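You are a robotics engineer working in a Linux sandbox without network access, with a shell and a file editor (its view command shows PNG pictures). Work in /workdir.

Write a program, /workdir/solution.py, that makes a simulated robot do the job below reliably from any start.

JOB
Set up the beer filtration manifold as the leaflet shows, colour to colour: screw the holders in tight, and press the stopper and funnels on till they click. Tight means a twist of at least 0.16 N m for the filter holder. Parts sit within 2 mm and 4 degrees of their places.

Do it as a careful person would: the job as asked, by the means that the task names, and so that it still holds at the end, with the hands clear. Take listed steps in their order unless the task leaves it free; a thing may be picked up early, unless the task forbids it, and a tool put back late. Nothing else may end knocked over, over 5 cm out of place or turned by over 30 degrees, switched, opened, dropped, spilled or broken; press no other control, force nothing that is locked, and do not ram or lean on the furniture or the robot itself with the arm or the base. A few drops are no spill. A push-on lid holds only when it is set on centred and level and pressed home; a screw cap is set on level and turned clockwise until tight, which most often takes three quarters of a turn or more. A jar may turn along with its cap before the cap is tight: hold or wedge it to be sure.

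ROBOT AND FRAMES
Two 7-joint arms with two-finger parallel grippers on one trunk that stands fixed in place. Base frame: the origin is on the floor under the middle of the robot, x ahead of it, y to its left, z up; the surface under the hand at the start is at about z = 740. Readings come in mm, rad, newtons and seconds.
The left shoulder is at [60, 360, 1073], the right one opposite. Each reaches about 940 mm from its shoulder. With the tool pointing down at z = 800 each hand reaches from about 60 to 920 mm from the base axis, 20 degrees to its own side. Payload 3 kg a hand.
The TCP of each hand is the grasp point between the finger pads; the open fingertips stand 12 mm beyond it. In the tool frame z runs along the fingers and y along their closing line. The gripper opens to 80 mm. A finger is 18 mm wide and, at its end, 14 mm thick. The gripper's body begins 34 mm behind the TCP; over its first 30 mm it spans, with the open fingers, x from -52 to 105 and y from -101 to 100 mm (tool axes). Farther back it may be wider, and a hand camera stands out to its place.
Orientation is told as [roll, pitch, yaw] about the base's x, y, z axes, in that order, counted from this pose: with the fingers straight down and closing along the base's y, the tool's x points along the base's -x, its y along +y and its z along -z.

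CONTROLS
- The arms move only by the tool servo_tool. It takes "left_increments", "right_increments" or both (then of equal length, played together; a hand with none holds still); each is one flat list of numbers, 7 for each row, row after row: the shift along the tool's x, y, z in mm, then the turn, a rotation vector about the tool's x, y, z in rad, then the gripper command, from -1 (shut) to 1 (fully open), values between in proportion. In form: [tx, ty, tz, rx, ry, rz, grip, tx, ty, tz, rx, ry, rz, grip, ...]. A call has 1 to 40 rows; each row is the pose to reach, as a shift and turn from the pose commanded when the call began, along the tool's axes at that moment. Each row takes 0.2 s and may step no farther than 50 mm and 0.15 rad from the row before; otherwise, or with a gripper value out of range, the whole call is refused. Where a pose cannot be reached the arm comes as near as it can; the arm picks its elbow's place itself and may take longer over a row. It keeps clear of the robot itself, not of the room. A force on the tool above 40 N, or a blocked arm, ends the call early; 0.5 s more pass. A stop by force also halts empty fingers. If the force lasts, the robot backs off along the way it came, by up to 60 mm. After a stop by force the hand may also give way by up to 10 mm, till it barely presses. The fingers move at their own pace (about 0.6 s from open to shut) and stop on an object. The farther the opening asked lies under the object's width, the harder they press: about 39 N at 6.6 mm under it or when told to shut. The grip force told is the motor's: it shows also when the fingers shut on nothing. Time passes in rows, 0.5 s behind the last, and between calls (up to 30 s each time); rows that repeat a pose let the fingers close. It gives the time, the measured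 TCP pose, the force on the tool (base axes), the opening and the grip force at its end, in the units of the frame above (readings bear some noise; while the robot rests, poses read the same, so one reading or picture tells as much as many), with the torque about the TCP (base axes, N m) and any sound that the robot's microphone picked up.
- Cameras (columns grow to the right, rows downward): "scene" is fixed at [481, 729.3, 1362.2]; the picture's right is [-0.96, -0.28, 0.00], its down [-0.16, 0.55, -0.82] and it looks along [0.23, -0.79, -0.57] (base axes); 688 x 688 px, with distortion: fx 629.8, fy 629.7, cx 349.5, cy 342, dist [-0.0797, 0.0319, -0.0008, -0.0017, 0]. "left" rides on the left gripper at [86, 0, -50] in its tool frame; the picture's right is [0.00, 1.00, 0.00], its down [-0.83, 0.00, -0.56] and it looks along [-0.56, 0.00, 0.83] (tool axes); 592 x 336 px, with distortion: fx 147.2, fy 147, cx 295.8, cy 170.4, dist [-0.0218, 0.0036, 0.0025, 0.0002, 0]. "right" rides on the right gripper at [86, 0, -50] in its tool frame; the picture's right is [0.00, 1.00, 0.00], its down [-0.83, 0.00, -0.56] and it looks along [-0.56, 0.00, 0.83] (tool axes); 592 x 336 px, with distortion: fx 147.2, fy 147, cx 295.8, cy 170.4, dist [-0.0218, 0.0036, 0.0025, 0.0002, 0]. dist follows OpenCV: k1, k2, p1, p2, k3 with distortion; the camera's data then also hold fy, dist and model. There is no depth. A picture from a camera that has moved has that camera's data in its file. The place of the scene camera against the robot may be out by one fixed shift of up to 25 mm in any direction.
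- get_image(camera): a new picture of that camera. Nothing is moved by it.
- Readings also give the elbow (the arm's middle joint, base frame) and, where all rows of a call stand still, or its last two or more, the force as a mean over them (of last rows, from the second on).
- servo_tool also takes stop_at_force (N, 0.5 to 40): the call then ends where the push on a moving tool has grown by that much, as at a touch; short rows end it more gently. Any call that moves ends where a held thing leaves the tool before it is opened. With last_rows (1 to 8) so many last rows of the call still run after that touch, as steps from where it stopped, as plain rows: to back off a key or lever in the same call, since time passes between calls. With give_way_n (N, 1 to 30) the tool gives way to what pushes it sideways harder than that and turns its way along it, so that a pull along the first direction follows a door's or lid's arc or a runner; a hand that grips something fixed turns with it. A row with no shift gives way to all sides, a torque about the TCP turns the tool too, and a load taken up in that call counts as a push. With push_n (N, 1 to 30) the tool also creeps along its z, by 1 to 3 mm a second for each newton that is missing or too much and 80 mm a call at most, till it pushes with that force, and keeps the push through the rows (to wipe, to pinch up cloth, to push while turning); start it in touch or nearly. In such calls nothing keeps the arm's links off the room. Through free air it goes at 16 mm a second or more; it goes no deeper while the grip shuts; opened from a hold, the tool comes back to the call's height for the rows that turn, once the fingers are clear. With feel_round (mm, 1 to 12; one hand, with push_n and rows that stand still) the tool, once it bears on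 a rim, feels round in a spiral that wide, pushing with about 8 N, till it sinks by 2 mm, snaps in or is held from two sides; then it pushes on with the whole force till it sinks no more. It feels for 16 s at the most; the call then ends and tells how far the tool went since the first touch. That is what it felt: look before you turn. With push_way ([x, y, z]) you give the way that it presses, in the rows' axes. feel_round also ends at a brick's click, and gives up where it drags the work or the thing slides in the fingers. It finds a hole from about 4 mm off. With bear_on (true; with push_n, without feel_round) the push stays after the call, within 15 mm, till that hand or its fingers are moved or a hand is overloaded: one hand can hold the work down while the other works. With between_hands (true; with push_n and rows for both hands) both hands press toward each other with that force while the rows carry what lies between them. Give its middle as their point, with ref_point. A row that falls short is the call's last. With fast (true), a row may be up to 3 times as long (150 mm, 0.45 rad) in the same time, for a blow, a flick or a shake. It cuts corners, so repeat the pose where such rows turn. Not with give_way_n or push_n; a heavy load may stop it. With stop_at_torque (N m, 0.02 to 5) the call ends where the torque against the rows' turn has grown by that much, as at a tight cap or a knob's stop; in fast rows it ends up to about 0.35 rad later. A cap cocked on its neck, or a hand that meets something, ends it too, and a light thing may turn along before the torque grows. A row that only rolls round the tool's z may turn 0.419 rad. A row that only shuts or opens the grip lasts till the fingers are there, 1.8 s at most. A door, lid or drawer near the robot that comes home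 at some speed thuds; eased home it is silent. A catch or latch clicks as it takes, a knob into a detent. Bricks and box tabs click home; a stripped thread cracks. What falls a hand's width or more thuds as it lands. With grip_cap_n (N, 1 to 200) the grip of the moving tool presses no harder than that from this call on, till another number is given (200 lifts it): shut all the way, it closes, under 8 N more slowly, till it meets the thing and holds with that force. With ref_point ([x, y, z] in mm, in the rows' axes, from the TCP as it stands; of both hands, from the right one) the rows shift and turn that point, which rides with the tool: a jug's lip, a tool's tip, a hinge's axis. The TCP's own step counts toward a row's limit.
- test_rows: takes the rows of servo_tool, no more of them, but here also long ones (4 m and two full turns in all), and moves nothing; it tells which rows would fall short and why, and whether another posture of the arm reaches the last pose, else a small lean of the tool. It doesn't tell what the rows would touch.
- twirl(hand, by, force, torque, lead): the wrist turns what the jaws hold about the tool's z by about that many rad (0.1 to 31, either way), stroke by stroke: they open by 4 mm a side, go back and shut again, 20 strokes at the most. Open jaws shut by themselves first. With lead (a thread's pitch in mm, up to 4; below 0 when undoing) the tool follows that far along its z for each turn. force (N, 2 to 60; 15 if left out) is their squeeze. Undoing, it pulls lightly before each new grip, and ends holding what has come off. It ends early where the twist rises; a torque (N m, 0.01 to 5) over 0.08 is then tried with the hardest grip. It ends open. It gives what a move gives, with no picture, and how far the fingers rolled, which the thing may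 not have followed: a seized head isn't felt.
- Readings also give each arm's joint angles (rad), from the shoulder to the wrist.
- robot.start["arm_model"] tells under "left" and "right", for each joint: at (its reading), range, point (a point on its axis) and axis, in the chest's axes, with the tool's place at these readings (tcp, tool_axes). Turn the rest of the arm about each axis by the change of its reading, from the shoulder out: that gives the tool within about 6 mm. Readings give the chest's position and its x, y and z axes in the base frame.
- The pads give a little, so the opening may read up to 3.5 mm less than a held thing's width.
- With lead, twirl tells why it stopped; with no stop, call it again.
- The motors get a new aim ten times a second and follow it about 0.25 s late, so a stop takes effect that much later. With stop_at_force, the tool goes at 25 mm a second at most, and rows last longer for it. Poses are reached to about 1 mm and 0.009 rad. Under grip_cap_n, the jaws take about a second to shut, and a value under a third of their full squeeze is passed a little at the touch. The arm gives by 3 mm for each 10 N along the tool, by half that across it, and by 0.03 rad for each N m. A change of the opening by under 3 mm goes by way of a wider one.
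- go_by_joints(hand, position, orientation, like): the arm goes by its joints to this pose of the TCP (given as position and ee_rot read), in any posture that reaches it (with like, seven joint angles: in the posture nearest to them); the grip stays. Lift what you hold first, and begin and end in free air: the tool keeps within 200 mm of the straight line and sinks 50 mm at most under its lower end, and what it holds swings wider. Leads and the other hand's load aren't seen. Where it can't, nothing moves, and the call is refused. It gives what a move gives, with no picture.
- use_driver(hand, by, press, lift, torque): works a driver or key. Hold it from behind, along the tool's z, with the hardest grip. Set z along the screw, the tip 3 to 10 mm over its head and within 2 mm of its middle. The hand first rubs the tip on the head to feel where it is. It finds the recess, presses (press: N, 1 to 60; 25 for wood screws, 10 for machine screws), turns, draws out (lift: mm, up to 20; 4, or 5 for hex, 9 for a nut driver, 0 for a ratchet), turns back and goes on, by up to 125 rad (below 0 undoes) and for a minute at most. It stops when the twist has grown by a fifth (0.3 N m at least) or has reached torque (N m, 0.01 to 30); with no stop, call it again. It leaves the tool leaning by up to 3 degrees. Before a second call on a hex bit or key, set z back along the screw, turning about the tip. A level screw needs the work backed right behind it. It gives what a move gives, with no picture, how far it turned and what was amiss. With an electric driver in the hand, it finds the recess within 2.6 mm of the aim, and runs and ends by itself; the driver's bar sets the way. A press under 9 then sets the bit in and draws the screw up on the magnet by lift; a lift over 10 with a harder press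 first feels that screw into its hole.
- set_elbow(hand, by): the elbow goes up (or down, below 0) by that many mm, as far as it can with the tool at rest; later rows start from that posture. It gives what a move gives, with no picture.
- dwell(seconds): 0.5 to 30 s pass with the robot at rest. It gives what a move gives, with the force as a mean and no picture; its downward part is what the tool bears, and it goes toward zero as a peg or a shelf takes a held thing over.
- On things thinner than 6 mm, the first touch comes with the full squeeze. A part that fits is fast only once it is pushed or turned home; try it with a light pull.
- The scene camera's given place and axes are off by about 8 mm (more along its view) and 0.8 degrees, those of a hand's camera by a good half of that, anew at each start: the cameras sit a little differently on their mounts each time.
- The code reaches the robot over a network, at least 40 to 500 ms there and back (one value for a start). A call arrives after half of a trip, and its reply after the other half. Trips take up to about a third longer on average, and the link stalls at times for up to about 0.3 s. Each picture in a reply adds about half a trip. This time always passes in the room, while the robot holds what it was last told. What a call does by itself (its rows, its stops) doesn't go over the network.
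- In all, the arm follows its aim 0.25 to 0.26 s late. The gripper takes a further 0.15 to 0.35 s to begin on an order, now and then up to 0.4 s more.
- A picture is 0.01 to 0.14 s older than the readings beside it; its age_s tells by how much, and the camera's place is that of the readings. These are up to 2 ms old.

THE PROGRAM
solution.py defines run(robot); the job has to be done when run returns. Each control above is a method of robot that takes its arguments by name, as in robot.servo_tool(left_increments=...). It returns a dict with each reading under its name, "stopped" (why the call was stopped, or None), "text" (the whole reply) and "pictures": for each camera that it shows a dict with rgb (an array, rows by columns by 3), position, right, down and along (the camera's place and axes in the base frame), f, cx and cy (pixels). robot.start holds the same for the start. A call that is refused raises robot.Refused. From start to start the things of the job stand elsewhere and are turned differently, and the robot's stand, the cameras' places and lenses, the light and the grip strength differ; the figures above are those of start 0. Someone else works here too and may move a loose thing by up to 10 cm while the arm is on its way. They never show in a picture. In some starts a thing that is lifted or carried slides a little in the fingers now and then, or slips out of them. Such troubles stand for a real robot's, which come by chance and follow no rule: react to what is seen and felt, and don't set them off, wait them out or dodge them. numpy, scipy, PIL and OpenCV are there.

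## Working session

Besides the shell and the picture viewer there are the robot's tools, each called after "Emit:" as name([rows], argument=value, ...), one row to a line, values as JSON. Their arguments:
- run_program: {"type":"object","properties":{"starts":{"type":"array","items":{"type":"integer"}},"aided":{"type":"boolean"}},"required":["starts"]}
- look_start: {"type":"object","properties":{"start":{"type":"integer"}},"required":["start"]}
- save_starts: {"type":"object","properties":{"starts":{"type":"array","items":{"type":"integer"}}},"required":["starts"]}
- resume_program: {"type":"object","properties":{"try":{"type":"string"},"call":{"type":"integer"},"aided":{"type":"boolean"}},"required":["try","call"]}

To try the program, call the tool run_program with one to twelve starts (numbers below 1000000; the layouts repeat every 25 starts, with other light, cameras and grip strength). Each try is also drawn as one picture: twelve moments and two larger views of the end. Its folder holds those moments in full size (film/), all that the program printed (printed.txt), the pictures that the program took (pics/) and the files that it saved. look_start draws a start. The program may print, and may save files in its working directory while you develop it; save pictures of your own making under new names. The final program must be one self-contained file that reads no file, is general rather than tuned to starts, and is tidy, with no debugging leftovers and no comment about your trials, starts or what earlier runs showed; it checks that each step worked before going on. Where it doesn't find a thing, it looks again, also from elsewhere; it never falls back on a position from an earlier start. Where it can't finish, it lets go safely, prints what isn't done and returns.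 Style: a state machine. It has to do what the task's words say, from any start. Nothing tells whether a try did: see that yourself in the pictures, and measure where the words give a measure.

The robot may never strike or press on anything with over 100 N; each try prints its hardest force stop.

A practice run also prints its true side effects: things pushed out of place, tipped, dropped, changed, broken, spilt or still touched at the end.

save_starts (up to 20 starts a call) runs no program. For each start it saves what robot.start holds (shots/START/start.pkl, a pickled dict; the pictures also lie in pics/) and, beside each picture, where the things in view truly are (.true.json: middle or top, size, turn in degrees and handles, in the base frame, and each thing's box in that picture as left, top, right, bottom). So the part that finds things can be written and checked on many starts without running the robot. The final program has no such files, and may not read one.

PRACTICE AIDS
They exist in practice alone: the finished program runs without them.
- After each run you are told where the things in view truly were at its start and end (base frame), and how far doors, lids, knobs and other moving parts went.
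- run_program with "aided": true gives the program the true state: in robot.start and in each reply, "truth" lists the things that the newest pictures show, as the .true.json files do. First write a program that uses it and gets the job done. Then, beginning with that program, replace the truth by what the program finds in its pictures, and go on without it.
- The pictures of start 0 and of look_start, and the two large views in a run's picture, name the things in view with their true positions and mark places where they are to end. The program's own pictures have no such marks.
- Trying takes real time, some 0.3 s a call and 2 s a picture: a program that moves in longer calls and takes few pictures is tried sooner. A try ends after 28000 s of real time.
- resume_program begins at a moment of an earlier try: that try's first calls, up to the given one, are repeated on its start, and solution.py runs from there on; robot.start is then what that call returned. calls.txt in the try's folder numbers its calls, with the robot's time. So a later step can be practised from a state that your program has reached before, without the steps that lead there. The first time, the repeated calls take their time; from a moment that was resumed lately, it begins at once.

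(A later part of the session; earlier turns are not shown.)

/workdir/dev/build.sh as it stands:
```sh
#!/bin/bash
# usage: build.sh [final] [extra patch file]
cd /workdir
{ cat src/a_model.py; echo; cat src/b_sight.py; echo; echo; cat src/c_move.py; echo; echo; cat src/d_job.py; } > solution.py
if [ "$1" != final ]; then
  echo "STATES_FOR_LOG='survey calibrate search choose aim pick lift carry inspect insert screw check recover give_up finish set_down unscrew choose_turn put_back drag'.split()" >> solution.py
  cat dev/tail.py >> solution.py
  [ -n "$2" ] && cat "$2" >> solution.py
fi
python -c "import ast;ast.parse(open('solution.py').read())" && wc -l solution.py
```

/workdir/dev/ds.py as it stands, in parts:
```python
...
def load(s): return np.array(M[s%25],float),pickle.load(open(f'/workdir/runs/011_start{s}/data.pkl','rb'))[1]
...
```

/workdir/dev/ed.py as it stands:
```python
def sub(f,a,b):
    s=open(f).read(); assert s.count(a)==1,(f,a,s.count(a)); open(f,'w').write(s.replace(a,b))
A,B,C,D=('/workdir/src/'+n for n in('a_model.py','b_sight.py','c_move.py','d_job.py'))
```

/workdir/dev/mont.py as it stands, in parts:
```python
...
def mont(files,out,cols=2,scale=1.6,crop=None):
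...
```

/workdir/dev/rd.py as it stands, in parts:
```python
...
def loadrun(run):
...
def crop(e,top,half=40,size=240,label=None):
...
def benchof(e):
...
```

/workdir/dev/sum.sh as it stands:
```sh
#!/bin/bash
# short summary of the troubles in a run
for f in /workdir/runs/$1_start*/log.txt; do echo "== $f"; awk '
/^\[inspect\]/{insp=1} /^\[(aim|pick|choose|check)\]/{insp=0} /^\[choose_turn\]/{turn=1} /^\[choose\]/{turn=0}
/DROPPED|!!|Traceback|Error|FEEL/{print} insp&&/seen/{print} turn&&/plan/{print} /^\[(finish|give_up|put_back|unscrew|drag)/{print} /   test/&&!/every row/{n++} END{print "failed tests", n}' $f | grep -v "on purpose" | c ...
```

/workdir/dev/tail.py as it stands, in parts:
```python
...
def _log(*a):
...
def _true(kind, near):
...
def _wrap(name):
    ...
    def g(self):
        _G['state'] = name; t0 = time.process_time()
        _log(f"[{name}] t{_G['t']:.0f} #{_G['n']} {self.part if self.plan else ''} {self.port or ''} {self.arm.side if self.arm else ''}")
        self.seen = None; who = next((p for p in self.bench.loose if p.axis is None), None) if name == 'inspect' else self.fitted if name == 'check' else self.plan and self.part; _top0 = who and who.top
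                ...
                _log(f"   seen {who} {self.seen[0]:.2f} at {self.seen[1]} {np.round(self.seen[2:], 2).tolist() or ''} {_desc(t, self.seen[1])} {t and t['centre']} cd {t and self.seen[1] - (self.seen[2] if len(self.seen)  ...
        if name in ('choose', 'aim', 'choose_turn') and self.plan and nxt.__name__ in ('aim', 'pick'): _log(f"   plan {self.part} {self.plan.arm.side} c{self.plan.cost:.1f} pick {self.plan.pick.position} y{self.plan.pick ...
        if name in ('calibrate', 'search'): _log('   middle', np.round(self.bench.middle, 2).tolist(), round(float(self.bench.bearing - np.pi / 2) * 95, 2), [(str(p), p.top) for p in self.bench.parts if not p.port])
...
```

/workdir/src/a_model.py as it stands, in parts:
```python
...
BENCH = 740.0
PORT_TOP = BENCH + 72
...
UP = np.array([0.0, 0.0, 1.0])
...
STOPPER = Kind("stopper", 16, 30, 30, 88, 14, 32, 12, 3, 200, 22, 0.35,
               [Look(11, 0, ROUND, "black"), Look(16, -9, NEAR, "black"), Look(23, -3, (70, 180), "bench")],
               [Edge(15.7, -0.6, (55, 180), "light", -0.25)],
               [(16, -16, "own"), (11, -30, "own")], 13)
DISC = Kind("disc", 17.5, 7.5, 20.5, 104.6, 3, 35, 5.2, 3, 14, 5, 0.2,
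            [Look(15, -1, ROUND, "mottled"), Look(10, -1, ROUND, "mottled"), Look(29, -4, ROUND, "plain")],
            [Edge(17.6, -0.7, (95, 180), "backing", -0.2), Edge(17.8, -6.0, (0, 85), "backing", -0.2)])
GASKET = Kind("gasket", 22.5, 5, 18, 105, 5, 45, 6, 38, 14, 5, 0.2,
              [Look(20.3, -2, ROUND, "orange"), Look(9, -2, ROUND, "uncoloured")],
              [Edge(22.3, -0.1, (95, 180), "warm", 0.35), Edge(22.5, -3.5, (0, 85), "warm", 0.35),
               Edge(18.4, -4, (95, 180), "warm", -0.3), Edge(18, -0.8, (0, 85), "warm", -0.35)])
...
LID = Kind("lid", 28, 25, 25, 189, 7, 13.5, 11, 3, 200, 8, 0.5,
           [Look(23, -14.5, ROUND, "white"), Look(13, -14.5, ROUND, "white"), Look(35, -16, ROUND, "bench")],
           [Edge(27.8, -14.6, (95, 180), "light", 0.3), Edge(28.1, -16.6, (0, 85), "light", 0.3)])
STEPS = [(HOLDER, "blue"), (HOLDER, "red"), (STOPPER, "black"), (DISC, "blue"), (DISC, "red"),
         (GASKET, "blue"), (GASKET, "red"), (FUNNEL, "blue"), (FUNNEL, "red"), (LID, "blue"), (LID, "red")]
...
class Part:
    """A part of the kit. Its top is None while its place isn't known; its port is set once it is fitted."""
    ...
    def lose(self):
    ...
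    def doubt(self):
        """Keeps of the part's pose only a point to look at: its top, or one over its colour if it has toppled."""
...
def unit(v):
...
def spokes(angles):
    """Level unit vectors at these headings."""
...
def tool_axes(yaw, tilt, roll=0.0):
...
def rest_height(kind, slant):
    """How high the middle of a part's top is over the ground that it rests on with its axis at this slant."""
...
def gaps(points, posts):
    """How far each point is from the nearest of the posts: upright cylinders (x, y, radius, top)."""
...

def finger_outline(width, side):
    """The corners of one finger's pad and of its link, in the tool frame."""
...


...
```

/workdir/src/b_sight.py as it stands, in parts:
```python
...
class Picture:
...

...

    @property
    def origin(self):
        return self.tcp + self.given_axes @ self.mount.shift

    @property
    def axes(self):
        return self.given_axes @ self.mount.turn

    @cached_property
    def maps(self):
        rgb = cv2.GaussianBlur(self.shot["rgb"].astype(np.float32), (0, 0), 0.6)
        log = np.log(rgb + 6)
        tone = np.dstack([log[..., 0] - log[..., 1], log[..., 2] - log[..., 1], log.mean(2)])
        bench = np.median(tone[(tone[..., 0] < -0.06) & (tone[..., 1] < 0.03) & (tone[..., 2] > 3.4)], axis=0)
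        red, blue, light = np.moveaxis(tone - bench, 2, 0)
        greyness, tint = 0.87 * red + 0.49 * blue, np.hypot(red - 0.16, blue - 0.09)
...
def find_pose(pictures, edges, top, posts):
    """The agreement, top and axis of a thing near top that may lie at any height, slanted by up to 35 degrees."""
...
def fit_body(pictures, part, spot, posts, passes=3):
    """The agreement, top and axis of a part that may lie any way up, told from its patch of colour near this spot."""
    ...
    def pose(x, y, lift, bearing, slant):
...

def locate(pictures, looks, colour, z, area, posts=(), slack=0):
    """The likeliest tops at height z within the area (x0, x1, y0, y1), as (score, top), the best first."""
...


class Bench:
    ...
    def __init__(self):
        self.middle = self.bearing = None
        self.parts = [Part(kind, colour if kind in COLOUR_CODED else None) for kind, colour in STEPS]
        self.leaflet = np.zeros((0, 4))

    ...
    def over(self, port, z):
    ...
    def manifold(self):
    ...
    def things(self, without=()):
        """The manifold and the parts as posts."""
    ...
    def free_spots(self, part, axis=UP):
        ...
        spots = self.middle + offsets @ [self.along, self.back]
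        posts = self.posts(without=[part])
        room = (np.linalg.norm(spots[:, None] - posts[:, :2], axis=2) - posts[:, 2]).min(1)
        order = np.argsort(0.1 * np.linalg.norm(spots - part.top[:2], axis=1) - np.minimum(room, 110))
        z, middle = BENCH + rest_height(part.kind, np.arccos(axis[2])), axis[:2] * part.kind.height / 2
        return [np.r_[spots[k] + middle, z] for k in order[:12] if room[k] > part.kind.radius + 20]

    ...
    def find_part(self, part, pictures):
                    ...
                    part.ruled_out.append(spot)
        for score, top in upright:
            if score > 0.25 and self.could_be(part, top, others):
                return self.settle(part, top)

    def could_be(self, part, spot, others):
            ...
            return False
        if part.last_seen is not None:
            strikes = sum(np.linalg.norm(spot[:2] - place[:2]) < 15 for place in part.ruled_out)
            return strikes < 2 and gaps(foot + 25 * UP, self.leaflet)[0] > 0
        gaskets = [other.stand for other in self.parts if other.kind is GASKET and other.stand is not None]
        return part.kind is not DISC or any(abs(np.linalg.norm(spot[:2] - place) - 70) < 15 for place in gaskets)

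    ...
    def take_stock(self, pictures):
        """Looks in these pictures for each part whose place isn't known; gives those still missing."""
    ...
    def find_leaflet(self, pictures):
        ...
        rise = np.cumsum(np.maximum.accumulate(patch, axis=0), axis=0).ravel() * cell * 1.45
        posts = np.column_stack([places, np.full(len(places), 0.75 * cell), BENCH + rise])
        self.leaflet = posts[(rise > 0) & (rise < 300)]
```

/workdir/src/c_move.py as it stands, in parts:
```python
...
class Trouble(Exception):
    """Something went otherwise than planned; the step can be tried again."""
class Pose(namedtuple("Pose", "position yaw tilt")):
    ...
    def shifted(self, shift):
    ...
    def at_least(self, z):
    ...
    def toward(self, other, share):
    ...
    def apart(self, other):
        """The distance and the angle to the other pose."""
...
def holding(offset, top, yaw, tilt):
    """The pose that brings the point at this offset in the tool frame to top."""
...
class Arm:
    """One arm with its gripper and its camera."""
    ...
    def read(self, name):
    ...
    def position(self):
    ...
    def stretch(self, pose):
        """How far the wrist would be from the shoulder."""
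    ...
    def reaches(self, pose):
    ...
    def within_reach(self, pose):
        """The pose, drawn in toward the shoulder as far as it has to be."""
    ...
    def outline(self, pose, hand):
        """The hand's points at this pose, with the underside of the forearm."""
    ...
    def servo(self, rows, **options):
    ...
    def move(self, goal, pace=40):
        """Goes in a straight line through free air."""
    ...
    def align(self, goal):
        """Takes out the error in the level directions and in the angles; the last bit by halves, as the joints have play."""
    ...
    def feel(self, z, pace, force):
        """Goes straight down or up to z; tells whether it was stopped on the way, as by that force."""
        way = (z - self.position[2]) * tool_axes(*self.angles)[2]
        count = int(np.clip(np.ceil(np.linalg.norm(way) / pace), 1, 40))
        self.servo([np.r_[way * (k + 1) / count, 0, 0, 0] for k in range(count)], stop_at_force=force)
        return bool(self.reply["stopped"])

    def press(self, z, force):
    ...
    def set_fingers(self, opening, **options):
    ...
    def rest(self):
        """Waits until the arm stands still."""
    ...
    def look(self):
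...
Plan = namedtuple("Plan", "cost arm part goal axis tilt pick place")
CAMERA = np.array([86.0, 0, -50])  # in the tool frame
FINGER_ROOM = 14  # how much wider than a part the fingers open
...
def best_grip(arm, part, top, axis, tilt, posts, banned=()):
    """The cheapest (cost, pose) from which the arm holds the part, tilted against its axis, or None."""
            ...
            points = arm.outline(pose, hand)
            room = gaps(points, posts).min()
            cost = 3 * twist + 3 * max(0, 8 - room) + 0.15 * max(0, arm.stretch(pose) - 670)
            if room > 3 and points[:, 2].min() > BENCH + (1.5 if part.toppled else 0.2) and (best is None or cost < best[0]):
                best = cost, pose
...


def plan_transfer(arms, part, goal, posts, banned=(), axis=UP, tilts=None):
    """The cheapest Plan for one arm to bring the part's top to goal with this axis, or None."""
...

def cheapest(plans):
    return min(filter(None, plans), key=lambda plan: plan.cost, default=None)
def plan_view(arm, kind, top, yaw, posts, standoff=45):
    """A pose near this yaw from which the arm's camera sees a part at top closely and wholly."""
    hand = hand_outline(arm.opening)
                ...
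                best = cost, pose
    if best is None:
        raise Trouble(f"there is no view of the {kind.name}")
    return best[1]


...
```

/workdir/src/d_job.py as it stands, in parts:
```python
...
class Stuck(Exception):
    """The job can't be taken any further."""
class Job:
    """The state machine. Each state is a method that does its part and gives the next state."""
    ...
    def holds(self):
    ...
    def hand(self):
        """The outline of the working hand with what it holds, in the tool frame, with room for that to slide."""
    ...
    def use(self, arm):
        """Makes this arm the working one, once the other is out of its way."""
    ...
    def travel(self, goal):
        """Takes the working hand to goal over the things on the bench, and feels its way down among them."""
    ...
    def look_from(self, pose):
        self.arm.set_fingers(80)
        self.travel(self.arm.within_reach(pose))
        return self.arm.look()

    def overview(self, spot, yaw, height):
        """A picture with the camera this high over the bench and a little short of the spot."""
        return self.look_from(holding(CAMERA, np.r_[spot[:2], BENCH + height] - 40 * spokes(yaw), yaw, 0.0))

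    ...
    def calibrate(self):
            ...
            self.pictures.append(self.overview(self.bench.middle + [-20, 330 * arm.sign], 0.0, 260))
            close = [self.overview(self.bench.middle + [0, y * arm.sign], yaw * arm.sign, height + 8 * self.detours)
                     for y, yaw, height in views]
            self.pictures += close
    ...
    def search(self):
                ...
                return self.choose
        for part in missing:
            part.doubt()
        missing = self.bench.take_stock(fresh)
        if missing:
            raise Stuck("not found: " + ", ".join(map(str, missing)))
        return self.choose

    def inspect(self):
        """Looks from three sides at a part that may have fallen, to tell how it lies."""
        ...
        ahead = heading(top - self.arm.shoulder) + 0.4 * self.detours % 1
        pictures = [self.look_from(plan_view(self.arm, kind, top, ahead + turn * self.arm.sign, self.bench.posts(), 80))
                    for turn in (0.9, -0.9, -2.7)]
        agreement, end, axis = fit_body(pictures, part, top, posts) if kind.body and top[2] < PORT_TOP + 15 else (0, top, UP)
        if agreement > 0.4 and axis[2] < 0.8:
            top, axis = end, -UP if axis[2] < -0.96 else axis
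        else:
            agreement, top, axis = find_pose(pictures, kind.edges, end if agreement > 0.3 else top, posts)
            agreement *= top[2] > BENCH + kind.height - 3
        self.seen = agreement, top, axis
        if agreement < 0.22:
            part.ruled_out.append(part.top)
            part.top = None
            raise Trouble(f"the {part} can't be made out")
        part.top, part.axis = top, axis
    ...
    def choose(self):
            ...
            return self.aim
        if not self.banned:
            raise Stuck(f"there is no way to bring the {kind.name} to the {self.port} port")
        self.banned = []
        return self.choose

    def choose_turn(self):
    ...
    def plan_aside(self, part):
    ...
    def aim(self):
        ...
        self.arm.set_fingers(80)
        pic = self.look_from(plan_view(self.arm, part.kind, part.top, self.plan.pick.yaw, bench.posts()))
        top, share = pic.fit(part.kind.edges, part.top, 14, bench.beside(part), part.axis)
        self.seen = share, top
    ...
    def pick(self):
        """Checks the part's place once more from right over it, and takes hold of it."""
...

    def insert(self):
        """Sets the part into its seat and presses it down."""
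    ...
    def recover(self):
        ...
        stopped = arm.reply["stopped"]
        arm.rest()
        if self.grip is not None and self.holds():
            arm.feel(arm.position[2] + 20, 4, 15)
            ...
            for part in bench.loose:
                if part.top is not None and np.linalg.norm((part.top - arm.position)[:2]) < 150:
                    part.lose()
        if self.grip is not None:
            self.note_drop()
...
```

```bash
cd /workdir/dev; python - <<'E'
from ed import *
sub(A,'''    @property
    def post(self):
        if self.toppled:
            middle, size = self.top - self.axis * self.kind.height / 2, self.kind.radius + self.kind.height / 5
            return np.r_[middle[:2], size, middle[2] + size]
        return np.r_[self.top[:2], self.kind.radius, self.top[2]]
''','''    @property
    def crest(self):
        """The point to press on to drag the part."""
        if self.toppled and not self.upside_down:
            return self.top - self.axis * self.kind.height * 0.4 + self.kind.radius * UP
        return self.top + self.kind.height * UP * self.upside_down

    @property
    def post(self):
        return np.r_[self.crest[:2], self.kind.radius + self.toppled * self.kind.height / 4, self.crest[2] + 5 * self.toppled]

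    def strikes(self, spot):
        """How often the part was looked for in vain at this spot."""
        return sum(np.linalg.norm(spot[:2] - place[:2]) < 15 for place in self.ruled_out)
''')
sub(A,'''def finger_outline(''','''def room(spots, posts):
    """How far each spot is from the nearest of the posts, seen from above."""
    return (np.linalg.norm(spots[..., None, :2] - posts[:, :2], axis=-1) - posts[:, 2]).min(-1)


def finger_outline(''')
sub(B,'''        posts = self.posts(without=[part])
        room = (np.linalg.norm(spots[:, None] - posts[:, :2], axis=2) - posts[:, 2]).min(1)
        order = np.argsort(0.1 * np.linalg.norm(spots - part.top[:2], axis=1) - np.minimum(room, 110))
''','''        free = room(spots, self.posts(without=[part]))
        order = np.argsort(0.1 * np.linalg.norm(spots - part.top[:2], axis=1) - np.minimum(free, 110))
''')
sub(B,'if room[k] > part.kind.radius + 20]','''if free[k] > part.kind.radius + 20]

    def ways_out(self, part):
        """Level shifts that take the part clear of what is round it, the best first."""
        posts, start = self.posts(without=[part]), part.crest
        posts = posts[posts[:, 3] > part.top[2] - rest_height(part.kind, np.arccos(part.axis[2])) - 1.5]
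        shifts = np.vstack([length * spokes(np.arange(24) * np.pi / 12) for length in (25, 45, 70)])
        free = room(start + np.linspace(0, 1, 8)[:, None, None] * shifts, posts)
        passable = free.min(0) > min(free[0, 0], part.kind.radius) - 3
        passable &= (start[:2] + shifts[:, :2] - self.middle) @ self.back > -210
        return [shifts[k] for k in np.argsort(-free[-1] - 0.1 * room(start + shifts, self.manifold())) if passable[k]]''')
sub(B,'''            strikes = sum(np.linalg.norm(spot[:2] - place[:2]) < 15 for place in part.ruled_out)
            return strikes < 2 and''','''            return part.strikes(spot) < 2 and''')
sub(C,'''            room = gaps(points, posts).min()
            cost = 3 * twist + 3 * max(0, 8 - room) + 0.15 * max(0, arm.stretch(pose) - 670)
            if room > 3 and''','''            gap = gaps(points, posts).min()
            cost = 3 * twist + 3 * max(0, 8 - gap) + 0.15 * max(0, arm.stretch(pose) - 670)
            if gap > 3 and''')
sub(C,'''def cheapest(plans):''','''def plan_drag(arms, part, shift, posts):
    """The cheapest Plan for one arm's fingertips to bear on the part and draw it by this shift, or None."""
    tips = Part(part.kind._replace(width=part.kind.pat * (part.kind is GASKET) - FINGER_ROOM, depth=0))
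    passed = np.vstack([posts - np.r_[share * shift, 0] for share in (0, 0.33, 0.67, 1)])
    plans = []
    for arm, tilt in product(arms, (0, -0.3, 0.3, -0.6, 0.6, 0.9)):
        grip = best_grip(arm, tips, part.crest, UP, tilt, passed)
        if grip and arm.reaches(grip[1].shifted(shift)):
            cost = grip[0] + 20 * abs(tilt) + 0.01 * abs(part.top[1] - arm.shoulder[1])
            plans.append(Plan(cost, arm, part, part.top + shift, part.axis, tilt, grip[1], grip[1].shifted(shift)))
    return cheapest(plans)


def cheapest(plans):''')
sub(C,'''    @property
    def clicked(self):''','''    def wipe(self, shift, force):
        """Draws the fingertips along by this level shift while they bear down with that force."""
        axes = tool_axes(*self.angles)
        rows = [np.r_[share * shift @ axes, 0, 0, 0] for share in np.linspace(0, 1, int(np.linalg.norm(shift) / 3))]
        self.servo(rows, push_n=force, push_way=[float(value) for value in -axes[2]])

    @property
    def clicked(self):''')
sub(D,'''        self.arm.set_fingers(80)
        self.travel(self.arm.within_reach(pose))
        return self.arm.look()
''','''        """A picture from this pose, or from as near it as is clear and within reach."""
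        arm, posts = self.arm, self.bench.posts()
        arm.set_fingers(80)
        poses = (arm.within_reach(pose.shifted(lift * UP)) for lift in range(0, 200, 10))
        self.travel(next((pose for pose in poses if gaps(arm.outline(pose, self.hand()), posts).min() > 10), arm.park))
        return arm.look()
''')
sub(D,'''        return self.look_from(holding(CAMERA, np.r_[spot[:2], BENCH + height] - 40 * spokes(yaw), yaw, 0.0))''',
'''        camera = np.r_[spot[:2], BENCH + height + 6 * self.detours] - 40 * spokes(yaw)
        return self.look_from(holding(CAMERA, camera, yaw, 0.0))''')
sub(D,'''yaw * arm.sign, height + 8 * self.detours)
                     for y, yaw, height in views]''','''yaw * arm.sign, height) for y, yaw, height in views]''')
sub(D,'''        for part in missing:
            part.doubt()
        missing = self.bench.take_stock(fresh)
        if missing:
''','''        for part in missing:
            part.doubt()
        if self.bench.take_stock(fresh):
            for part in self.bench.loose:
                part.lose()
        missing = self.bench.take_stock(fresh)
        if missing:
''')
sub(D,'''        if agreement < 0.22:
            part.ruled_out.append(part.top)
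            part.top = None
''','''        if agreement < 0.4:
            part.ruled_out.append(part.top)
        if agreement < (0.4 if part.strikes(part.top) > 1 else 0.22):
            part.top = None
''')
sub(D,'''        if not self.banned:
            raise Stuck(f"there is no way to bring the {kind.name} to the {self.port} port")
        self.banned = []
        return self.choose
''','''        return self.choose_drag(parts)
''')
sub(D,'''        if not self.banned:
            raise Stuck(f"there is no way to stand the {part} up")
        self.banned = []
        return self.choose_turn
''','''        return self.choose_drag([part])

    def choose_drag(self, parts):
        """Plans to drag one of these parts, which the fingers can't get round, into the open."""
        for part in (part for part in parts if part.crest[2] < PORT_TOP + 15):
            for shift in self.bench.ways_out(part)[:12]:
                plan = plan_drag(self.arms, part, shift, self.bench.posts([part]))
                if plan:
                    self.plan, self.port = plan, None
                    self.detours += 1
                    return self.drag
        if not self.banned:
            raise Stuck(f"there is no way to take hold of the {parts[0]}")
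        self.banned = []
        return self.choose
''')
sub(D,'''    def insert(self):''','''    def drag(self):
        """Draws the part over the bench with the fingertips."""
        arm, part, start, end = self.plan.arm, self.part, self.plan.pick, self.plan.place
        self.use(arm)
        arm.set_fingers(part.kind.pat * (part.kind is GASKET))
        self.travel(start.shifted(20 * UP))
        arm.align(start)
        if arm.feel(start.position[2] - 5, 1, 2):
            arm.wipe(end.position - start.position, 3)
        arm.move(arm.pose.shifted(20 * UP), 8)
        part.top = self.plan.goal
        part.doubt()
        part.lose()
        return self.choose

    def insert(self):''')
sub(D,'''                if part.top is not None and np.linalg.norm((part.top - arm.position)[:2]) < 150:
                    part.lose()
''','''                twin = self.grip is not None and part.kind is self.part.kind
                if part.top is not None and not twin and np.linalg.norm((part.top - arm.position)[:2]) < 150:
                    part.lose()
''')
sub(D,'''        arm.rest()
        if self.grip is not None and self.holds():''','''        self.detours += 3 * ("passed its limit" in (stopped or ""))
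        arm.rest()
        if self.grip is not None and self.holds():''')
sub('tail.py',"""nxt.__name__ in ('aim', 'pick')""","""nxt.__name__ in ('aim', 'pick', 'drag')""")
E
cat > g4.py <<'E'
from rd import *
import time
class Rb: start=pickle.load(open('/workdir/shots/0/start.pkl','rb'))
arms=[Arm(Rb,'left'),Arm(Rb,'right')]
for run,top,axis in [('026_start13',[616,-271.3,751.2],[.05,.26,.96]),('026_start23',[580.1,-253.6,750.6],[.26,.1,.96]),('024_start4',[568.66,207.8,767],[.2,.97,.15])]:
    D=loadrun(run); B=benchof(D[-1]); p=[p for p in B.parts if p.axis is None][0]; p.top=np.array(top); p.axis=unit(np.array(axis))
    t0=time.time(); W=B.ways_out(p); print(run,p,len(W),W[:4])
    for k,s in enumerate(W[:12]):
        pl=plan_drag(arms,p,s,B.posts([p]))
        if pl: print(k,s,pl.cost,pl.arm.side,pl.pick); break
    print(time.time()-t0)
E
OMP_NUM_THREADS=1 python g4.py
```

```text
026_start13 disc 26 [array([ 60.62, -35.  ,   0.  ]), array([-49.5,  49.5,   0. ]), array([-35.  ,  60.62,   0.  ]), array([ 67.61, -18.12,   0.  ])]
0 [ 60.62 -35.     0.  ] 12.702244584042788 right Pose(position=array([ 616. , -271.3,  763.2]), yaw=np.float64(1.0995574287564276), tilt=np.float64(0.0))
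1.2418081760406494
026_start23 disc 44 [array([67.61, 18.12,  0.  ]), array([70.,  0.,  0.]), array([ 67.61, -18.12,   0.  ]), array([60.62, 35.  ,  0.  ])]
0 [67.61 18.12  0.  ] 5.4737014239747355 right Pose(position=array([ 580.1, -253.6,  762.6]), yaw=np.float64(1.5707963267948966), tilt=np.float64(0.0))
0.6050248146057129
024_start4 red holder 33 [array([-35.  , -60.62,   0.  ]), array([-18.12, -67.61,   0.  ]), array([-49.5, -49.5,   0. ]), array([-11.65, -43.47,   0.  ])]
0 [-35.   -60.62   0.  ] 7.537897635715961 left Pose(position=array([566.2 , 189.79, 801.37]), yaw=np.float64(-0.15707963267948966), tilt=np.float64(-0.3))
0.4453706741333008
```

```bash
cd /workdir/dev; python - <<'E'
from ed import *
sub(A,'''    @property
    def crest(self):''','''    @property
    def pat(self):
        return 0 if self.toppled else self.kind.pat

    @property
    def crest(self):''')
sub(C,'width=part.kind.pat * (part.kind is GASKET) - FINGER_ROOM','width=part.pat - FINGER_ROOM')
sub(D,'arm.set_fingers(part.kind.pat * (part.kind is GASKET))','arm.set_fingers(part.pat)')
sub(D,'start.position[2] - 5, 1, 2)','start.position[2] - 6, 1, 3)')
sub(D,'''        for part in (part for part in parts if part.crest[2] < PORT_TOP + 15):
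''','''        if self.banned:
            self.banned = []
            return self.choose
        for part in (part for part in parts if part.crest[2] < PORT_TOP + 15):
''')
sub(D,'''        if not self.banned:
            raise Stuck(f"there is no way to take hold of the {parts[0]}")
        self.banned = []
        return self.choose
''','''        raise Stuck(f"there is no way to take hold of the {parts[0]}")
''')
E
sed -i "s/'choose', 'aim', 'choose_turn')/'choose', 'aim', 'choose_turn')/" tail.py
cp p_drop.py p_cur.py; echo "DROP = {'disc': 1, 'gasket': 1}; SIDE = 10; DZ = (30, 80); ALONG = (0.25, 0.7)" >> p_cur.py
cat >> p_cur.py <<'E'
del STEPS[7:]
E
sed -i 's/self.parts = \[Part(kind, colour if kind in COLOUR_CODED else None) for kind, colour in STEPS\]/&/' ../src/b_sight.py
python - <<'E'
s=open('p_cur.py').read().replace("del STEPS[7:]\n","""_init0 = Job.__init__
def _init(self, robot):
    _init0(self, robot); self.steps = [s for s in self.steps if s[0].name in ('holder', 'disc', 'gasket')]
Job.__init__ = _init
""")
open('p_cur.py','w').write(s)
E
sed -i 's#/^\\\[choose_turn\\\]/{turn=1}#/^\\[(choose_turn|drag)\\]/{turn=1}#' sum.sh; ./build.sh dev dev/p_cur.py
```

```text
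1586 solution.py
```

Emit:
run_program(starts=[13,23,7,8], aided=true)

```text
start 13: the program ran to its end; ended at 103 s after 65 calls; force stops 0; side effects: none; picture: runs/027_start13/film.png
truly, at the start (base frame, mm): sintered disc middle [590.0, -310.0, 757.0], turned -109.0 degrees; gasket ring middle [523.0, -288.0, 755.0], turned -109.0 degrees; funnel lid middle [738.0, -88.0, 752.0], turned -124.0 degrees; sintered disc middle [563.0, -390.0, 757.0], turned -109.0 degrees; gasket ring middle [497.0, -367.0, 755.0], turned -109.0 degrees; funnel lid middle [574.0, -557.0, 752.0], turned 27.0 degrees; filter holder middle [640.0, 248.0, 769.0], turned -104.0 degrees; filter funnel middle [724.0, 48.0, 780.0], turned 76.0 degrees; filter holder middle [618.0, 160.0, 769.0], turned -104.0 degrees; filter funnel middle [610.0, -57.0, 779.0], turned -62.0 degrees; rubber stopper middle [604.0, -162.0, 755.0], turned -50.0 degrees; drying board middle [543.0, -339.0, 746.0], turned -109.0 degrees; socket block middle [629.0, 204.0, 752.0], turned -104.0 degrees; air filter middle [515.0, 495.0, 769.0], turned -90.0 degrees; stirrer motor middle [630.0, 520.0, 778.0], turned -90.0 degrees; manifold leaflet middle [943.0, -149.0, 873.0], turned -87.0 degrees
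truly, at the end (base frame, mm): sintered disc middle [590.0, -310.0, 757.0], turned -109.0 degrees; gasket ring middle [523.0, -288.0, 755.0], turned -109.0 degrees; funnel lid middle [738.0, -88.0, 752.0], turned -124.0 degrees; sintered disc middle [563.0, -390.0, 757.0], turned -109.0 degrees; gasket ring middle [497.0, -367.0, 755.0], turned -109.0 degrees; funnel lid middle [574.0, -557.0, 752.0], turned 27.0 degrees; filter holder middle [640.0, 248.0, 769.0], turned -104.0 degrees; filter funnel middle [724.0, 48.0, 780.0], turned 76.0 degrees; filter holder middle [618.0, 160.0, 769.0], turned -104.0 degrees; filter funnel middle [610.0, -57.0, 779.0], turned -62.0 degrees; rubber stopper middle [604.0, -162.0, 755.0], turned -50.0 degrees; air filter middle [515.0, 550.0, 769.0], turned -90.0 degrees; air filter middle [515.0, 495.0, 769.0], turned -90.0 degrees; spacer sleeve middle [515.0, 595.0, 762.0], turned -90.0 degrees; drying board middle [543.0, -339.0, 746.0], turned -109.0 degrees; peg board middle [515.0, 620.0, 749.0], turned -90.0 degrees
Traceback (most recent call last):
  File "solution.py", line 1558, in run
    job.run()
    ~~~~~~~^^
  File "solution.py", line 1003, in run
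    state = state() if self.detours <= self.MOST_DETOURS else self.give_up()
            ~~~~~^^
  File "solution.py", line 1538, in g
    nxt = f(self)
  File "solution.py", line 1199, in choose
    for part in self.shut_in() if self.plan else self.in_the_way(parts, goal):
                ^^^^^^^^^^^^^^^^^^^^^^^^^^^^^^^^^^^^^^^^^^^^^^^^^^^^^^^^^^^^^
  File "solution.py", line 1245, in shut_in
    plan = plan_transfer(self.arms, part, self.bench.over(ports[-1], BENCH + part.kind.home), posts)
                                                          ~~~~~^^^^
IndexError: list index out of range

start 23: the program ran to its end; ended at 681 s after 249 calls; force stops 1, the hardest at 40 N; side effects: none; picture: runs/027_start23/film.png
truly, at the start (base frame, mm): sintered disc middle [557.0, -301.0, 757.0], turned -63.0 degrees; gasket ring middle [494.0, -333.0, 755.0], turned -63.0 degrees; funnel lid middle [335.0, -56.0, 752.0], turned -126.0 degrees; sintered disc middle [595.0, -376.0, 757.0], turned -63.0 degrees; gasket ring middle [532.0, -407.0, 755.0], turned -63.0 degrees; funnel lid middle [366.0, -241.0, 752.0], turned -11.0 degrees; filter holder middle [686.0, 225.0, 769.0], turned -116.0 degrees; filter funnel middle [391.0, 48.0, 779.0], turned 155.0 degrees; filter holder middle [647.0, 144.0, 769.0], turned -116.0 degrees; filter funnel middle [359.0, 217.0, 779.0], turned 0.0 degrees; rubber stopper middle [519.0, 325.0, 755.0], turned -135.0 degrees; socket block middle [666.0, 185.0, 752.0], turned -116.0 degrees; drying board middle [544.0, -354.0, 746.0], turned -63.0 degrees; manifold leaflet middle [809.0, -141.0, 873.0], turned -78.0 degrees; sparger tube middle [635.0, 595.0, 829.0], turned -90.0 degrees; stirrer motor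 middle [530.0, 570.0, 778.0], turned -90.0 degrees
truly, at the end (base frame, mm): sintered disc middle [560.0, 35.0, 841.0], turned -72.0 degrees; gasket ring middle [494.0, -333.0, 755.0], turned -63.0 degrees; funnel lid middle [335.0, -56.0, 752.0], turned -126.0 degrees; sintered disc middle [596.0, -268.0, 747.0], turned -33.0 degrees; gasket ring middle [532.0, -407.0, 755.0], turned -63.0 degrees; funnel lid middle [366.0, -241.0, 752.0], turned -11.0 degrees; filter holder middle [560.0, 35.0, 817.0], turned -114.0 degrees; filter funnel middle [391.0, 48.0, 779.0], turned 155.0 degrees; filter holder middle [560.0, -155.0, 817.0], turned -126.0 degrees; filter funnel middle [359.0, 217.0, 779.0], turned 0.0 degrees; rubber stopper middle [519.0, 325.0, 755.0], turned -135.0 degrees; air filter middle [415.0, 545.0, 769.0], turned -90.0 degrees; air filter middle [415.0, 600.0, 769.0], turned -90.0 degrees; spacer sleeve middle [415.0, 645.0, 762.0], turned -90.0 degrees; peg board middle [415.0, 670.0, 749.0], turned -90.0 degrees; impeller middle [415.0, 705.0, 755.0], turned -90.0 degrees
lift: dropped on purpose
inspect: there is no view of the disc
inspect: there is no view of the disc
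inspect: there is no view of the disc
inspect: there is no view of the disc
inspect: there is no view of the disc
inspect: there is no view of the disc
inspect: there is no view of the disc
inspect: there is no view of the disc
inspect: there is no view of the disc
inspect: there is no view of the disc
inspect: there is no view of the disc
inspect: there is no view of the disc
Not done: disc at the red port, gasket at the blue port, gasket at the red port

start 7: the program ran to its end; ended at 120 s after 64 calls; force stops 0; side effects: none; picture: runs/027_start7/film.png
truly, at the start (base frame, mm): sintered disc middle [627.0, -288.0, 757.0], turned -81.0 degrees; gasket ring middle [558.0, -299.0, 755.0], turned -81.0 degrees; funnel lid middle [507.0, -10.0, 752.0], turned 169.0 degrees; sintered disc middle [640.0, -371.0, 757.0], turned -81.0 degrees; gasket ring middle [571.0, -382.0, 755.0], turned -81.0 degrees; funnel lid middle [417.0, -377.0, 752.0], turned 38.0 degrees; filter holder middle [652.0, 292.0, 769.0], turned -70.0 degrees; filter funnel middle [398.0, 337.0, 779.0], turned 88.0 degrees; filter holder middle [683.0, 207.0, 769.0], turned -70.0 degrees; filter funnel middle [676.0, -24.0, 779.0], turned -104.0 degrees; rubber stopper middle [417.0, -78.0, 755.0], turned 138.0 degrees; socket block middle [667.0, 250.0, 752.0], turned -70.0 degrees; drying board middle [599.0, -335.0, 746.0], turned -81.0 degrees; manifold leaflet middle [870.0, -53.0, 873.0], turned -83.0 degrees
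truly, at the end (base frame, mm): sintered disc middle [627.0, -288.0, 757.0], turned -81.0 degrees; gasket ring middle [558.0, -299.0, 755.0], turned -81.0 degrees; funnel lid middle [507.0, -10.0, 752.0], turned 169.0 degrees; sintered disc middle [640.0, -371.0, 757.0], turned -81.0 degrees; gasket ring middle [571.0, -382.0, 755.0], turned -81.0 degrees; funnel lid middle [417.0, -377.0, 752.0], turned 38.0 degrees; filter holder middle [652.0, 292.0, 769.0], turned -70.0 degrees; filter funnel middle [398.0, 337.0, 779.0], turned 88.0 degrees; filter holder middle [683.0, 207.0, 769.0], turned -70.0 degrees; filter funnel middle [676.0, -24.0, 779.0], turned -104.0 degrees; rubber stopper middle [417.0, -78.0, 755.0], turned 138.0 degrees; air filter middle [465.0, 595.0, 769.0], turned -90.0 degrees; air filter middle [465.0, 650.0, 769.0], turned -90.0 degrees; socket block middle [667.0, 250.0, 752.0], turned -70.0 degrees; manifold leaflet middle [870.0, -53.0, 873.0], turned -83.0 degrees; spacer sleeve middle [465.0, 695.0, 762.0], turned -90.0 degrees
Traceback (most recent call last):
  File "solution.py", line 1558, in run
    job.run()
    ~~~~~~~^^
  File "solution.py", line 1003, in run
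    state = state() if self.detours <= self.MOST_DETOURS else self.give_up()
            ~~~~~^^
  File "solution.py", line 1538, in g
    nxt = f(self)
  File "solution.py", line 1199, in choose
    for part in self.shut_in() if self.plan else self.in_the_way(parts, goal):
                ^^^^^^^^^^^^^^^^^^^^^^^^^^^^^^^^^^^^^^^^^^^^^^^^^^^^^^^^^^^^^
  File "solution.py", line 1245, in shut_in
    plan = plan_transfer(self.arms, part, self.bench.over(ports[-1], BENCH + part.kind.home), posts)
                                                          ~~~~~^^^^
IndexError: list index out of range

start 8: the program ran to its end; ended at 280 s after 106 calls; force stops 0; side effects: none; picture: runs/027_start8/film.png
truly, at the start (base frame, mm): sintered disc middle [649.0, -293.0, 757.0], turned -73.0 degrees; gasket ring middle [582.0, -313.0, 755.0], turned -73.0 degrees; funnel lid middle [655.0, -80.0, 752.0], turned -178.0 degrees; sintered disc middle [673.0, -374.0, 757.0], turned -73.0 degrees; gasket ring middle [605.0, -394.0, 755.0], turned -73.0 degrees; funnel lid middle [547.0, -76.0, 752.0], turned -81.0 degrees; filter holder middle [624.0, 323.0, 769.0], turned -59.0 degrees; filter funnel middle [478.0, 313.0, 779.0], turned -133.0 degrees; filter holder middle [670.0, 245.0, 769.0], turned -59.0 degrees; filter funnel middle [426.0, 189.0, 779.0], turned 35.0 degrees; rubber stopper middle [471.0, 14.0, 755.0], turned 156.0 degrees; drying board middle [627.0, -343.0, 746.0], turned -73.0 degrees; socket block middle [647.0, 284.0, 752.0], turned -59.0 degrees; manifold leaflet middle [853.0, 73.0, 873.0], turned -96.0 degrees
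truly, at the end (base frame, mm): gasket ring middle [582.0, -313.0, 755.0], turned -73.0 degrees; funnel lid middle [655.0, -80.0, 752.0], turned -178.0 degrees; sintered disc middle [673.0, -374.0, 757.0], turned -73.0 degrees; gasket ring middle [605.0, -394.0, 755.0], turned -73.0 degrees; funnel lid middle [547.0, -76.0, 752.0], turned -81.0 degrees; filter holder middle [610.0, 85.0, 817.0], turned -62.0 degrees; filter funnel middle [478.0, 313.0, 779.0], turned -133.0 degrees; filter holder middle [670.0, 245.0, 769.0], turned -59.0 degrees; filter funnel middle [426.0, 189.0, 779.0], turned 35.0 degrees; rubber stopper middle [471.0, 14.0, 755.0], turned 156.0 degrees; socket block middle [647.0, 284.0, 752.0], turned -59.0 degrees; manifold leaflet middle [853.0, 73.0, 873.0], turned -96.0 degrees; hose plug middle [406.0, -708.0, 748.0], turned 0.0 degrees; hose plug middle [466.0, -748.0, 748.0], turned 0.0 degrees; drying board middle [627.0, -343.0, 746.0], turned -73.0 degrees
Traceback (most recent call last):
  File "solution.py", line 1558, in run
    job.run()
    ~~~~~~~^^
  File "solution.py", line 1003, in run
    state = state() if self.detours <= self.MOST_DETOURS else self.give_up()
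            ~~~~~^^
  File "solution.py", line 1538, in g
    nxt = f(self)
  File "solution.py", line 1199, in choose
    for part in self.shut_in() if self.plan else self.in_the_way(parts, goal):
                ^^^^^^^^^^^^^^^^^^^^^^^^^^^^^^^^^^^^^^^^^^^^^^^^^^^^^^^^^^^^^
  File "solution.py", line 1245, in shut_in
    plan = plan_transfer(self.arms, part, self.bench.over(ports[-1], BENCH + part.kind.home), posts)
                                                          ~~~~~^^^^
IndexError: list index out of range
```

```bash
cd /workdir; dev/sum.sh 027 170 | grep -A12 start23 | uniq; grep -B6 -A6 -m1 "passed its limit" runs/027_start23/log.txt | cut -c1-250; grep -B3 -m1 "no view" runs/027_start23/log.txt | cut -c1-250
```

```text
== /workdir/runs/027_start23/log.txt
   DROPPED disc 0.25 [ 586.2 -272.1  885.9] ([586.0, -272.0, 751.0], 150)
   seen disc 0.31 at [ 587.7 -274.4  749.2] [[0.05, 0.17, 0.98]] true-d [-1.7  2.4] top-d 15.8 tilt 150 [586.0, -272.0, 751.0] cd [ 1.5 -3.  -5.5]
[drag] t592 #210 disc  right
   !! Trouble there is no view of the disc
      #211 t600 servo r n12  p[ 588.  -272.5  867.6] r[0.002, -0.298, 1.098] F[0.3 0.2 0. ] w3.5   [-0.9, 0.5, 1.0, 2.4, -0.4, 0.4, -0.8]
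      #212 t602 servo r n1  p[ 587.7 -272.7  844.7] r[0.002, -0.298, 1.098] F[-0.2  0.2  0.2] w3.5   
      #213 t605 servo r n13 {'stop_at_force': 6} p[ 588.5 -274.3  782.9] r[0.002, -0.298, 1.098] F[0.7 0.1 0. ] w3.5   [-0.6, 0.7, 0.6, 2.3, -0.5, 0.2, -0.7]
      #214 t606 servo r n1  p[ 587.6 -273.7  783.2] r[0.002, -0.298, 1.098] F[ 0.1 -0.1  0.2] w3.5   
      #215 t608 servo r n1  p[ 588.1 -273.3  782.8] r[-0.005, -0.305, 1.105] F[-0.6 -0.1 -0.4] w3.5   
      #216 t611 servo r n26 {'stop_at_force': 3} p[ 589.1 -273.6  773.8] r[-0.005, -0.305, 1.105] F[-0.2 -0.3  0.2] w3.5 stopped in row 12 (right hand): FORCE  [-0.6, 0.7, 0.6, 2.3, -0.5, 0.2, -0.7]
      #217 t617 servo r n23 {'push_n': 3, 'push_way': [0.3002931752092615, 0.004769214891051976, 0.9538350295056595]} p[ 655.6 -255.8  754.4] r[-0.005, -0.305, 1.105] F[0.9 0.6 0.7] w3.5 stopped in row 23 (right hand): the force on the tool passed it
      #218 t619 servo r n7  p[ 655.8 -255.7  774.9] r[-0.005, -0.305, 1.105] F[ 0.3 -0.6  0.8] w3.5   
[choose] t619 #218 disc  right
[search] t619 #218 disc  right
      #219 t621 servo r n3  p[ 655.8 -255.9  774.7] r[0.002, -0.307, 1.103] F[ 0.2 -0.3  0.1] w79.7   
      #220 t624 servo r n9  p[ 655.6 -255.6  845.2] r[0.002, -0.307, 1.103] F[ 0.7  0.3 -0.3] w79.7   
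      #221 t626 servo r n7  p[ 681.1 -217.2  916.4] r[-0.002, 0.002, 0.976] F[0.2 0.4 0.1] w79.7   
   middle [560.13, -59.97] 0.07 [('stopper', array([520., 324., 770.])), ('disc', array([908., -16., 754.])), ('gasket', array([ 494.3, -332.5,  758. ])), ('gasket', array([ 532.6, -407.5,  758. ])), ('blue funnel', array([388.,  48., 818.])), ('red 
[choose] t634 #226 disc  right
[inspect] t634 #226 disc  right
   !! Trouble there is no view of the disc
```

```bash
cd /workdir/dev; cat > g3.py <<'E'
from rd import *
D=loadrun('027_start23'); S=[e for e in D if e['state'] in('search','inspect') and e['n']>190]
print([(e['i'],e['state']) for e in S])
mont([crop(e,np.array([590,-270,750.]),55,230)[0] for e in S],'a.png',5,1)
B=benchof(D[-1]); p=[p for p in B.parts if p.axis is None][0]; p.top=None
others=B.things(); area=(*B.AREA[:2],B.middle[1]-580,B.middle[1]+580)
for P in ([e['P'] for e in S[:2]],[e['P'] for e in S[-2:]]):
    print([(round(s,2),t) for s,t in locate(P,DISC.looks,None,754,area,others,4)])
    print([(round(s,2),t) for s,t in locate(P,DISC.looks,None,750,area,others,4)])
print([t for t in D[-1]['truth'] if 'disc' in t['name']])
E
OMP_NUM_THREADS=1 python g3.py
```

```text
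[(32, 'search'), (33, 'search')]
[(np.float64(0.62), array([908.  , -15.97, 754.  ])), (np.float64(0.59), array([ 596.  , -267.97,  754.  ])), (np.float64(0.58), array([908.  , -59.97, 754.  ])), (np.float64(0.42), array([ 756.  , -151.97,  754.  ])), (np.float64(0.39), array([ 928.  , -307.97,  754.  ])), (np.float64(0.37), array([944.  ,  -3.97, 754.  ]))]
[(np.float64(0.61), array([ 592.  , -271.97,  750.  ])), (np.float64(0.61), array([916.  , -11.97, 750.  ])), (np.float64(0.59), array([912.  , -55.97, 750.  ])), (np.float64(0.42), array([ 760.  , -147.97,  750.  ])), (np.float64(0.39), array([ 940.  , -311.97,  750.  ])), (np.float64(0.37), array([952.  ,   0.03, 750.  ]))]
[(np.float64(0.62), array([908.  , -15.97, 754.  ])), (np.float64(0.59), array([ 596.  , -267.97,  754.  ])), (np.float64(0.58), array([908.  , -59.97, 754.  ])), (np.float64(0.42), array([ 756.  , -151.97,  754.  ])), (np.float64(0.39), array([ 928.  , -307.97,  754.  ])), (np.float64(0.37), array([944.  ,  -3.97, 754.  ]))]
[(np.float64(0.61), array([ 592.  , -271.97,  750.  ])), (np.float64(0.61), array([916.  , -11.97, 750.  ])), (np.float64(0.59), array([912.  , -55.97, 750.  ])), (np.float64(0.42), array([ 760.  , -147.97,  750.  ])), (np.float64(0.39), array([ 940.  , -311.97,  750.  ])), (np.float64(0.37), array([952.  ,   0.03, 750.  ]))]
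[{'name': 'sintered disc', 'centre': [560.0, 35.0, 841.0], 'size': [35.0, 35.0, 8.0], 'yaw': -72.0, 'tilt': 0, 'foot_top_z': [837.0, 845.0]}, {'name': 'sintered disc', 'centre': [596.0, -268.0, 747.0], 'size': [35.0, 35.0, 8.0], 'yaw': -33.0, 'tilt': 169, 'foot_top_z': [739.0, 755.0]}]
```

View /workdir/dev/a.png

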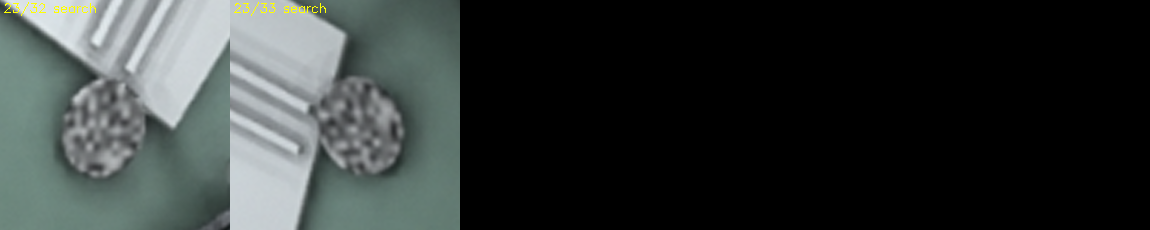

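```bash
cd /workdir/dev; python - <<'E'
from ed import *
sub(B,'''        posts = np.column_stack([places, np.full(len(places), 0.75 * cell), BENCH + rise])
        self.leaflet = posts[(rise > 0) & (rise < 300)]''','''        self.leaflet = np.column_stack([places, np.full(len(places), 0.75 * cell), BENCH + np.minimum(rise, 300)])[rise > 0]''')
sub(B,'''        for score, top in upright:
''','''        if part.last_seen is not None:
            upright.sort(key=lambda found: np.linalg.norm(found[1] - part.last_seen) / 1000 - found[0])
        for score, top in upright:
''')
sub(C,'''    if best is None:
        raise Trouble(f"there is no view of the {kind.name}")
    return best[1]
''','''    return best and best[1]
''')
sub(C,'sees a part at top closely and wholly."""','sees a part at top closely and wholly, or None."""')
sub(D,'''        pictures = [self.look_from(plan_view(self.arm, kind, top, ahead + turn * self.arm.sign, self.bench.posts(), 80))
                    for turn in (0.9, -0.9, -2.7)]
        agreement, end, axis = fit_body(pictures, part, top, posts) if kind.body and top[2] < PORT_TOP + 15 else (0, top, UP)
        if agreement > 0.4 and axis[2] < 0.8:
            top, axis = end, -UP if axis[2] < -0.96 else axis
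        else:
            agreement, top, axis = find_pose(pictures, kind.edges, end if agreement > 0.3 else top, posts)
            agreement *= top[2] > BENCH + kind.height - 3
''','''        views = [plan_view(self.arm, kind, top, ahead + turn * self.arm.sign, self.bench.posts(), 80) for turn in (0.9, -0.9, -2.7)]
        agreement, top, axis = make_out([self.look_from(view) for view in views], part, posts) if all(views) else (0, top, UP)
''')
sub(B,'''def locate(pictures''','''def make_out(pictures, part, posts):
    """The agreement, top and axis of a part that may have fallen, from close pictures of it."""
    kind, top = part.kind, part.top
    if kind.body and top[2] < PORT_TOP + 15:
        agreement, end, axis = fit_body(pictures, part, top, posts)
        if agreement > 0.4 and axis[2] < 0.8:
            return agreement, end, -UP if axis[2] < -0.96 else axis
        if agreement > 0.3:
            top = end
    agreement, top, axis = find_pose(pictures, kind.edges, top, posts)
    return agreement * (top[2] > BENCH + kind.height - 3), top, axis


def locate(pictures''')
sub(D,'''        pic = self.look_from(plan_view(self.arm, part.kind, part.top, self.plan.pick.yaw, bench.posts()))
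''','''        pic = self.look_from(plan_view(self.arm, part.kind, part.top, self.plan.pick.yaw, bench.posts()) or self.plan.pick)
''')
sub(D,'''                plan = plan_transfer(self.arms, part, self.bench.over(ports[-1], BENCH + part.kind.home), posts)
''','''                plan = plan_transfer(self.arms, part, self.bench.over(ports[-1], BENCH + part.kind.home), posts)
''')
sub(C,'''    def wipe(self, shift, force):
        """Draws the fingertips along by this level shift while they bear down with that force."""
        axes = tool_axes(*self.angles)
        rows = [np.r_[share * shift @ axes, 0, 0, 0] for share in np.linspace(0, 1, int(np.linalg.norm(shift) / 3))]
        self.servo(rows, push_n=force, push_way=[float(value) for value in -axes[2]])

''','')
sub(C,'''        """Goes straight down or up to z; tells whether it was stopped on the way, as by that force."""
        way = (z - self.position[2]) * tool_axes(*self.angles)[2]
''','''        """Goes straight down or up to z; tells whether it was stopped on the way, as by that force."""
        return self.creep((z - self.position[2]) * UP, pace, force)

    def creep(self, shift, pace, force):
        way = shift @ tool_axes(*self.angles)
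''')
sub(D,'''        arm.align(start)
        if arm.feel(start.position[2] - 6, 1, 3):
            arm.wipe(end.position - start.position, 3)
        arm.move(arm.pose.shifted(20 * UP), 8)
''','''        strokes = round(start.apart(end)[0] / 15)
        for stroke in range(strokes):
            arm.align(start.toward(end, stroke / strokes))
            if arm.feel(start.position[2] - 12, 1.5, 3):
                arm.creep((end.position - start.position) / strokes, 3, 15)
            arm.move(arm.pose.at_least(start.position[2] + 20), 8)
''')
E
cat > p_dragtest.py <<'E'
def _choose(self):
    b = self.bench
    def show(p):
        t = _true(p.kind, p.top); _log('   TRUE', p, t and (t['centre'], t['tilt']))
    for kind, tilt in ((DISC, 0.0), (GASKET, 0.0), (LID, 0.0), (STOPPER, 0.0)):
        p = next(p for p in b.loose if p.kind is kind)
        if kind in (DISC, GASKET):
            self.plan, self.port = self.plan_aside(p), None
            st = self.aim
            while st.__name__ not in ('choose', '_choose'): st = st()
            p.axis = UP
        for tilt in (0.0, 0.3, -0.3):
            show(p)
            shift = next(s for s in b.ways_out(p) if np.linalg.norm(s) < 50 and np.linalg.norm(s) > 40)
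            tips = Part(p.kind._replace(width=p.pat - FINGER_ROOM, depth=0))
            arm = self.arms[int(p.top[1] < 0)]
            g = best_grip(arm, tips, p.crest, UP, tilt, b.posts([p]))
            if not g: continue
            self.plan = Plan(0, arm, p, p.top + shift, UP, tilt, g[1], g[1].shifted(shift)); old = p.top
            self.drag(); arm.look(); p.top = old; t = _true(p.kind, old + shift / 2)
            _log('   RESULT', p, tilt, 'yaw %.1f' % g[1].yaw, shift, np.array(t['centre'])[:2] - old[:2], t['tilt'])
            if t['tilt'] > 20: p.top = old; p.axis = UP; break
            p.top = np.r_[t['centre'][:2], t['foot_top_z'][1]]; p.axis = UP
    return None
Job.choose = _choose
E
./build.sh dev dev/p_dragtest.py
```

```text
1592 solution.py
```

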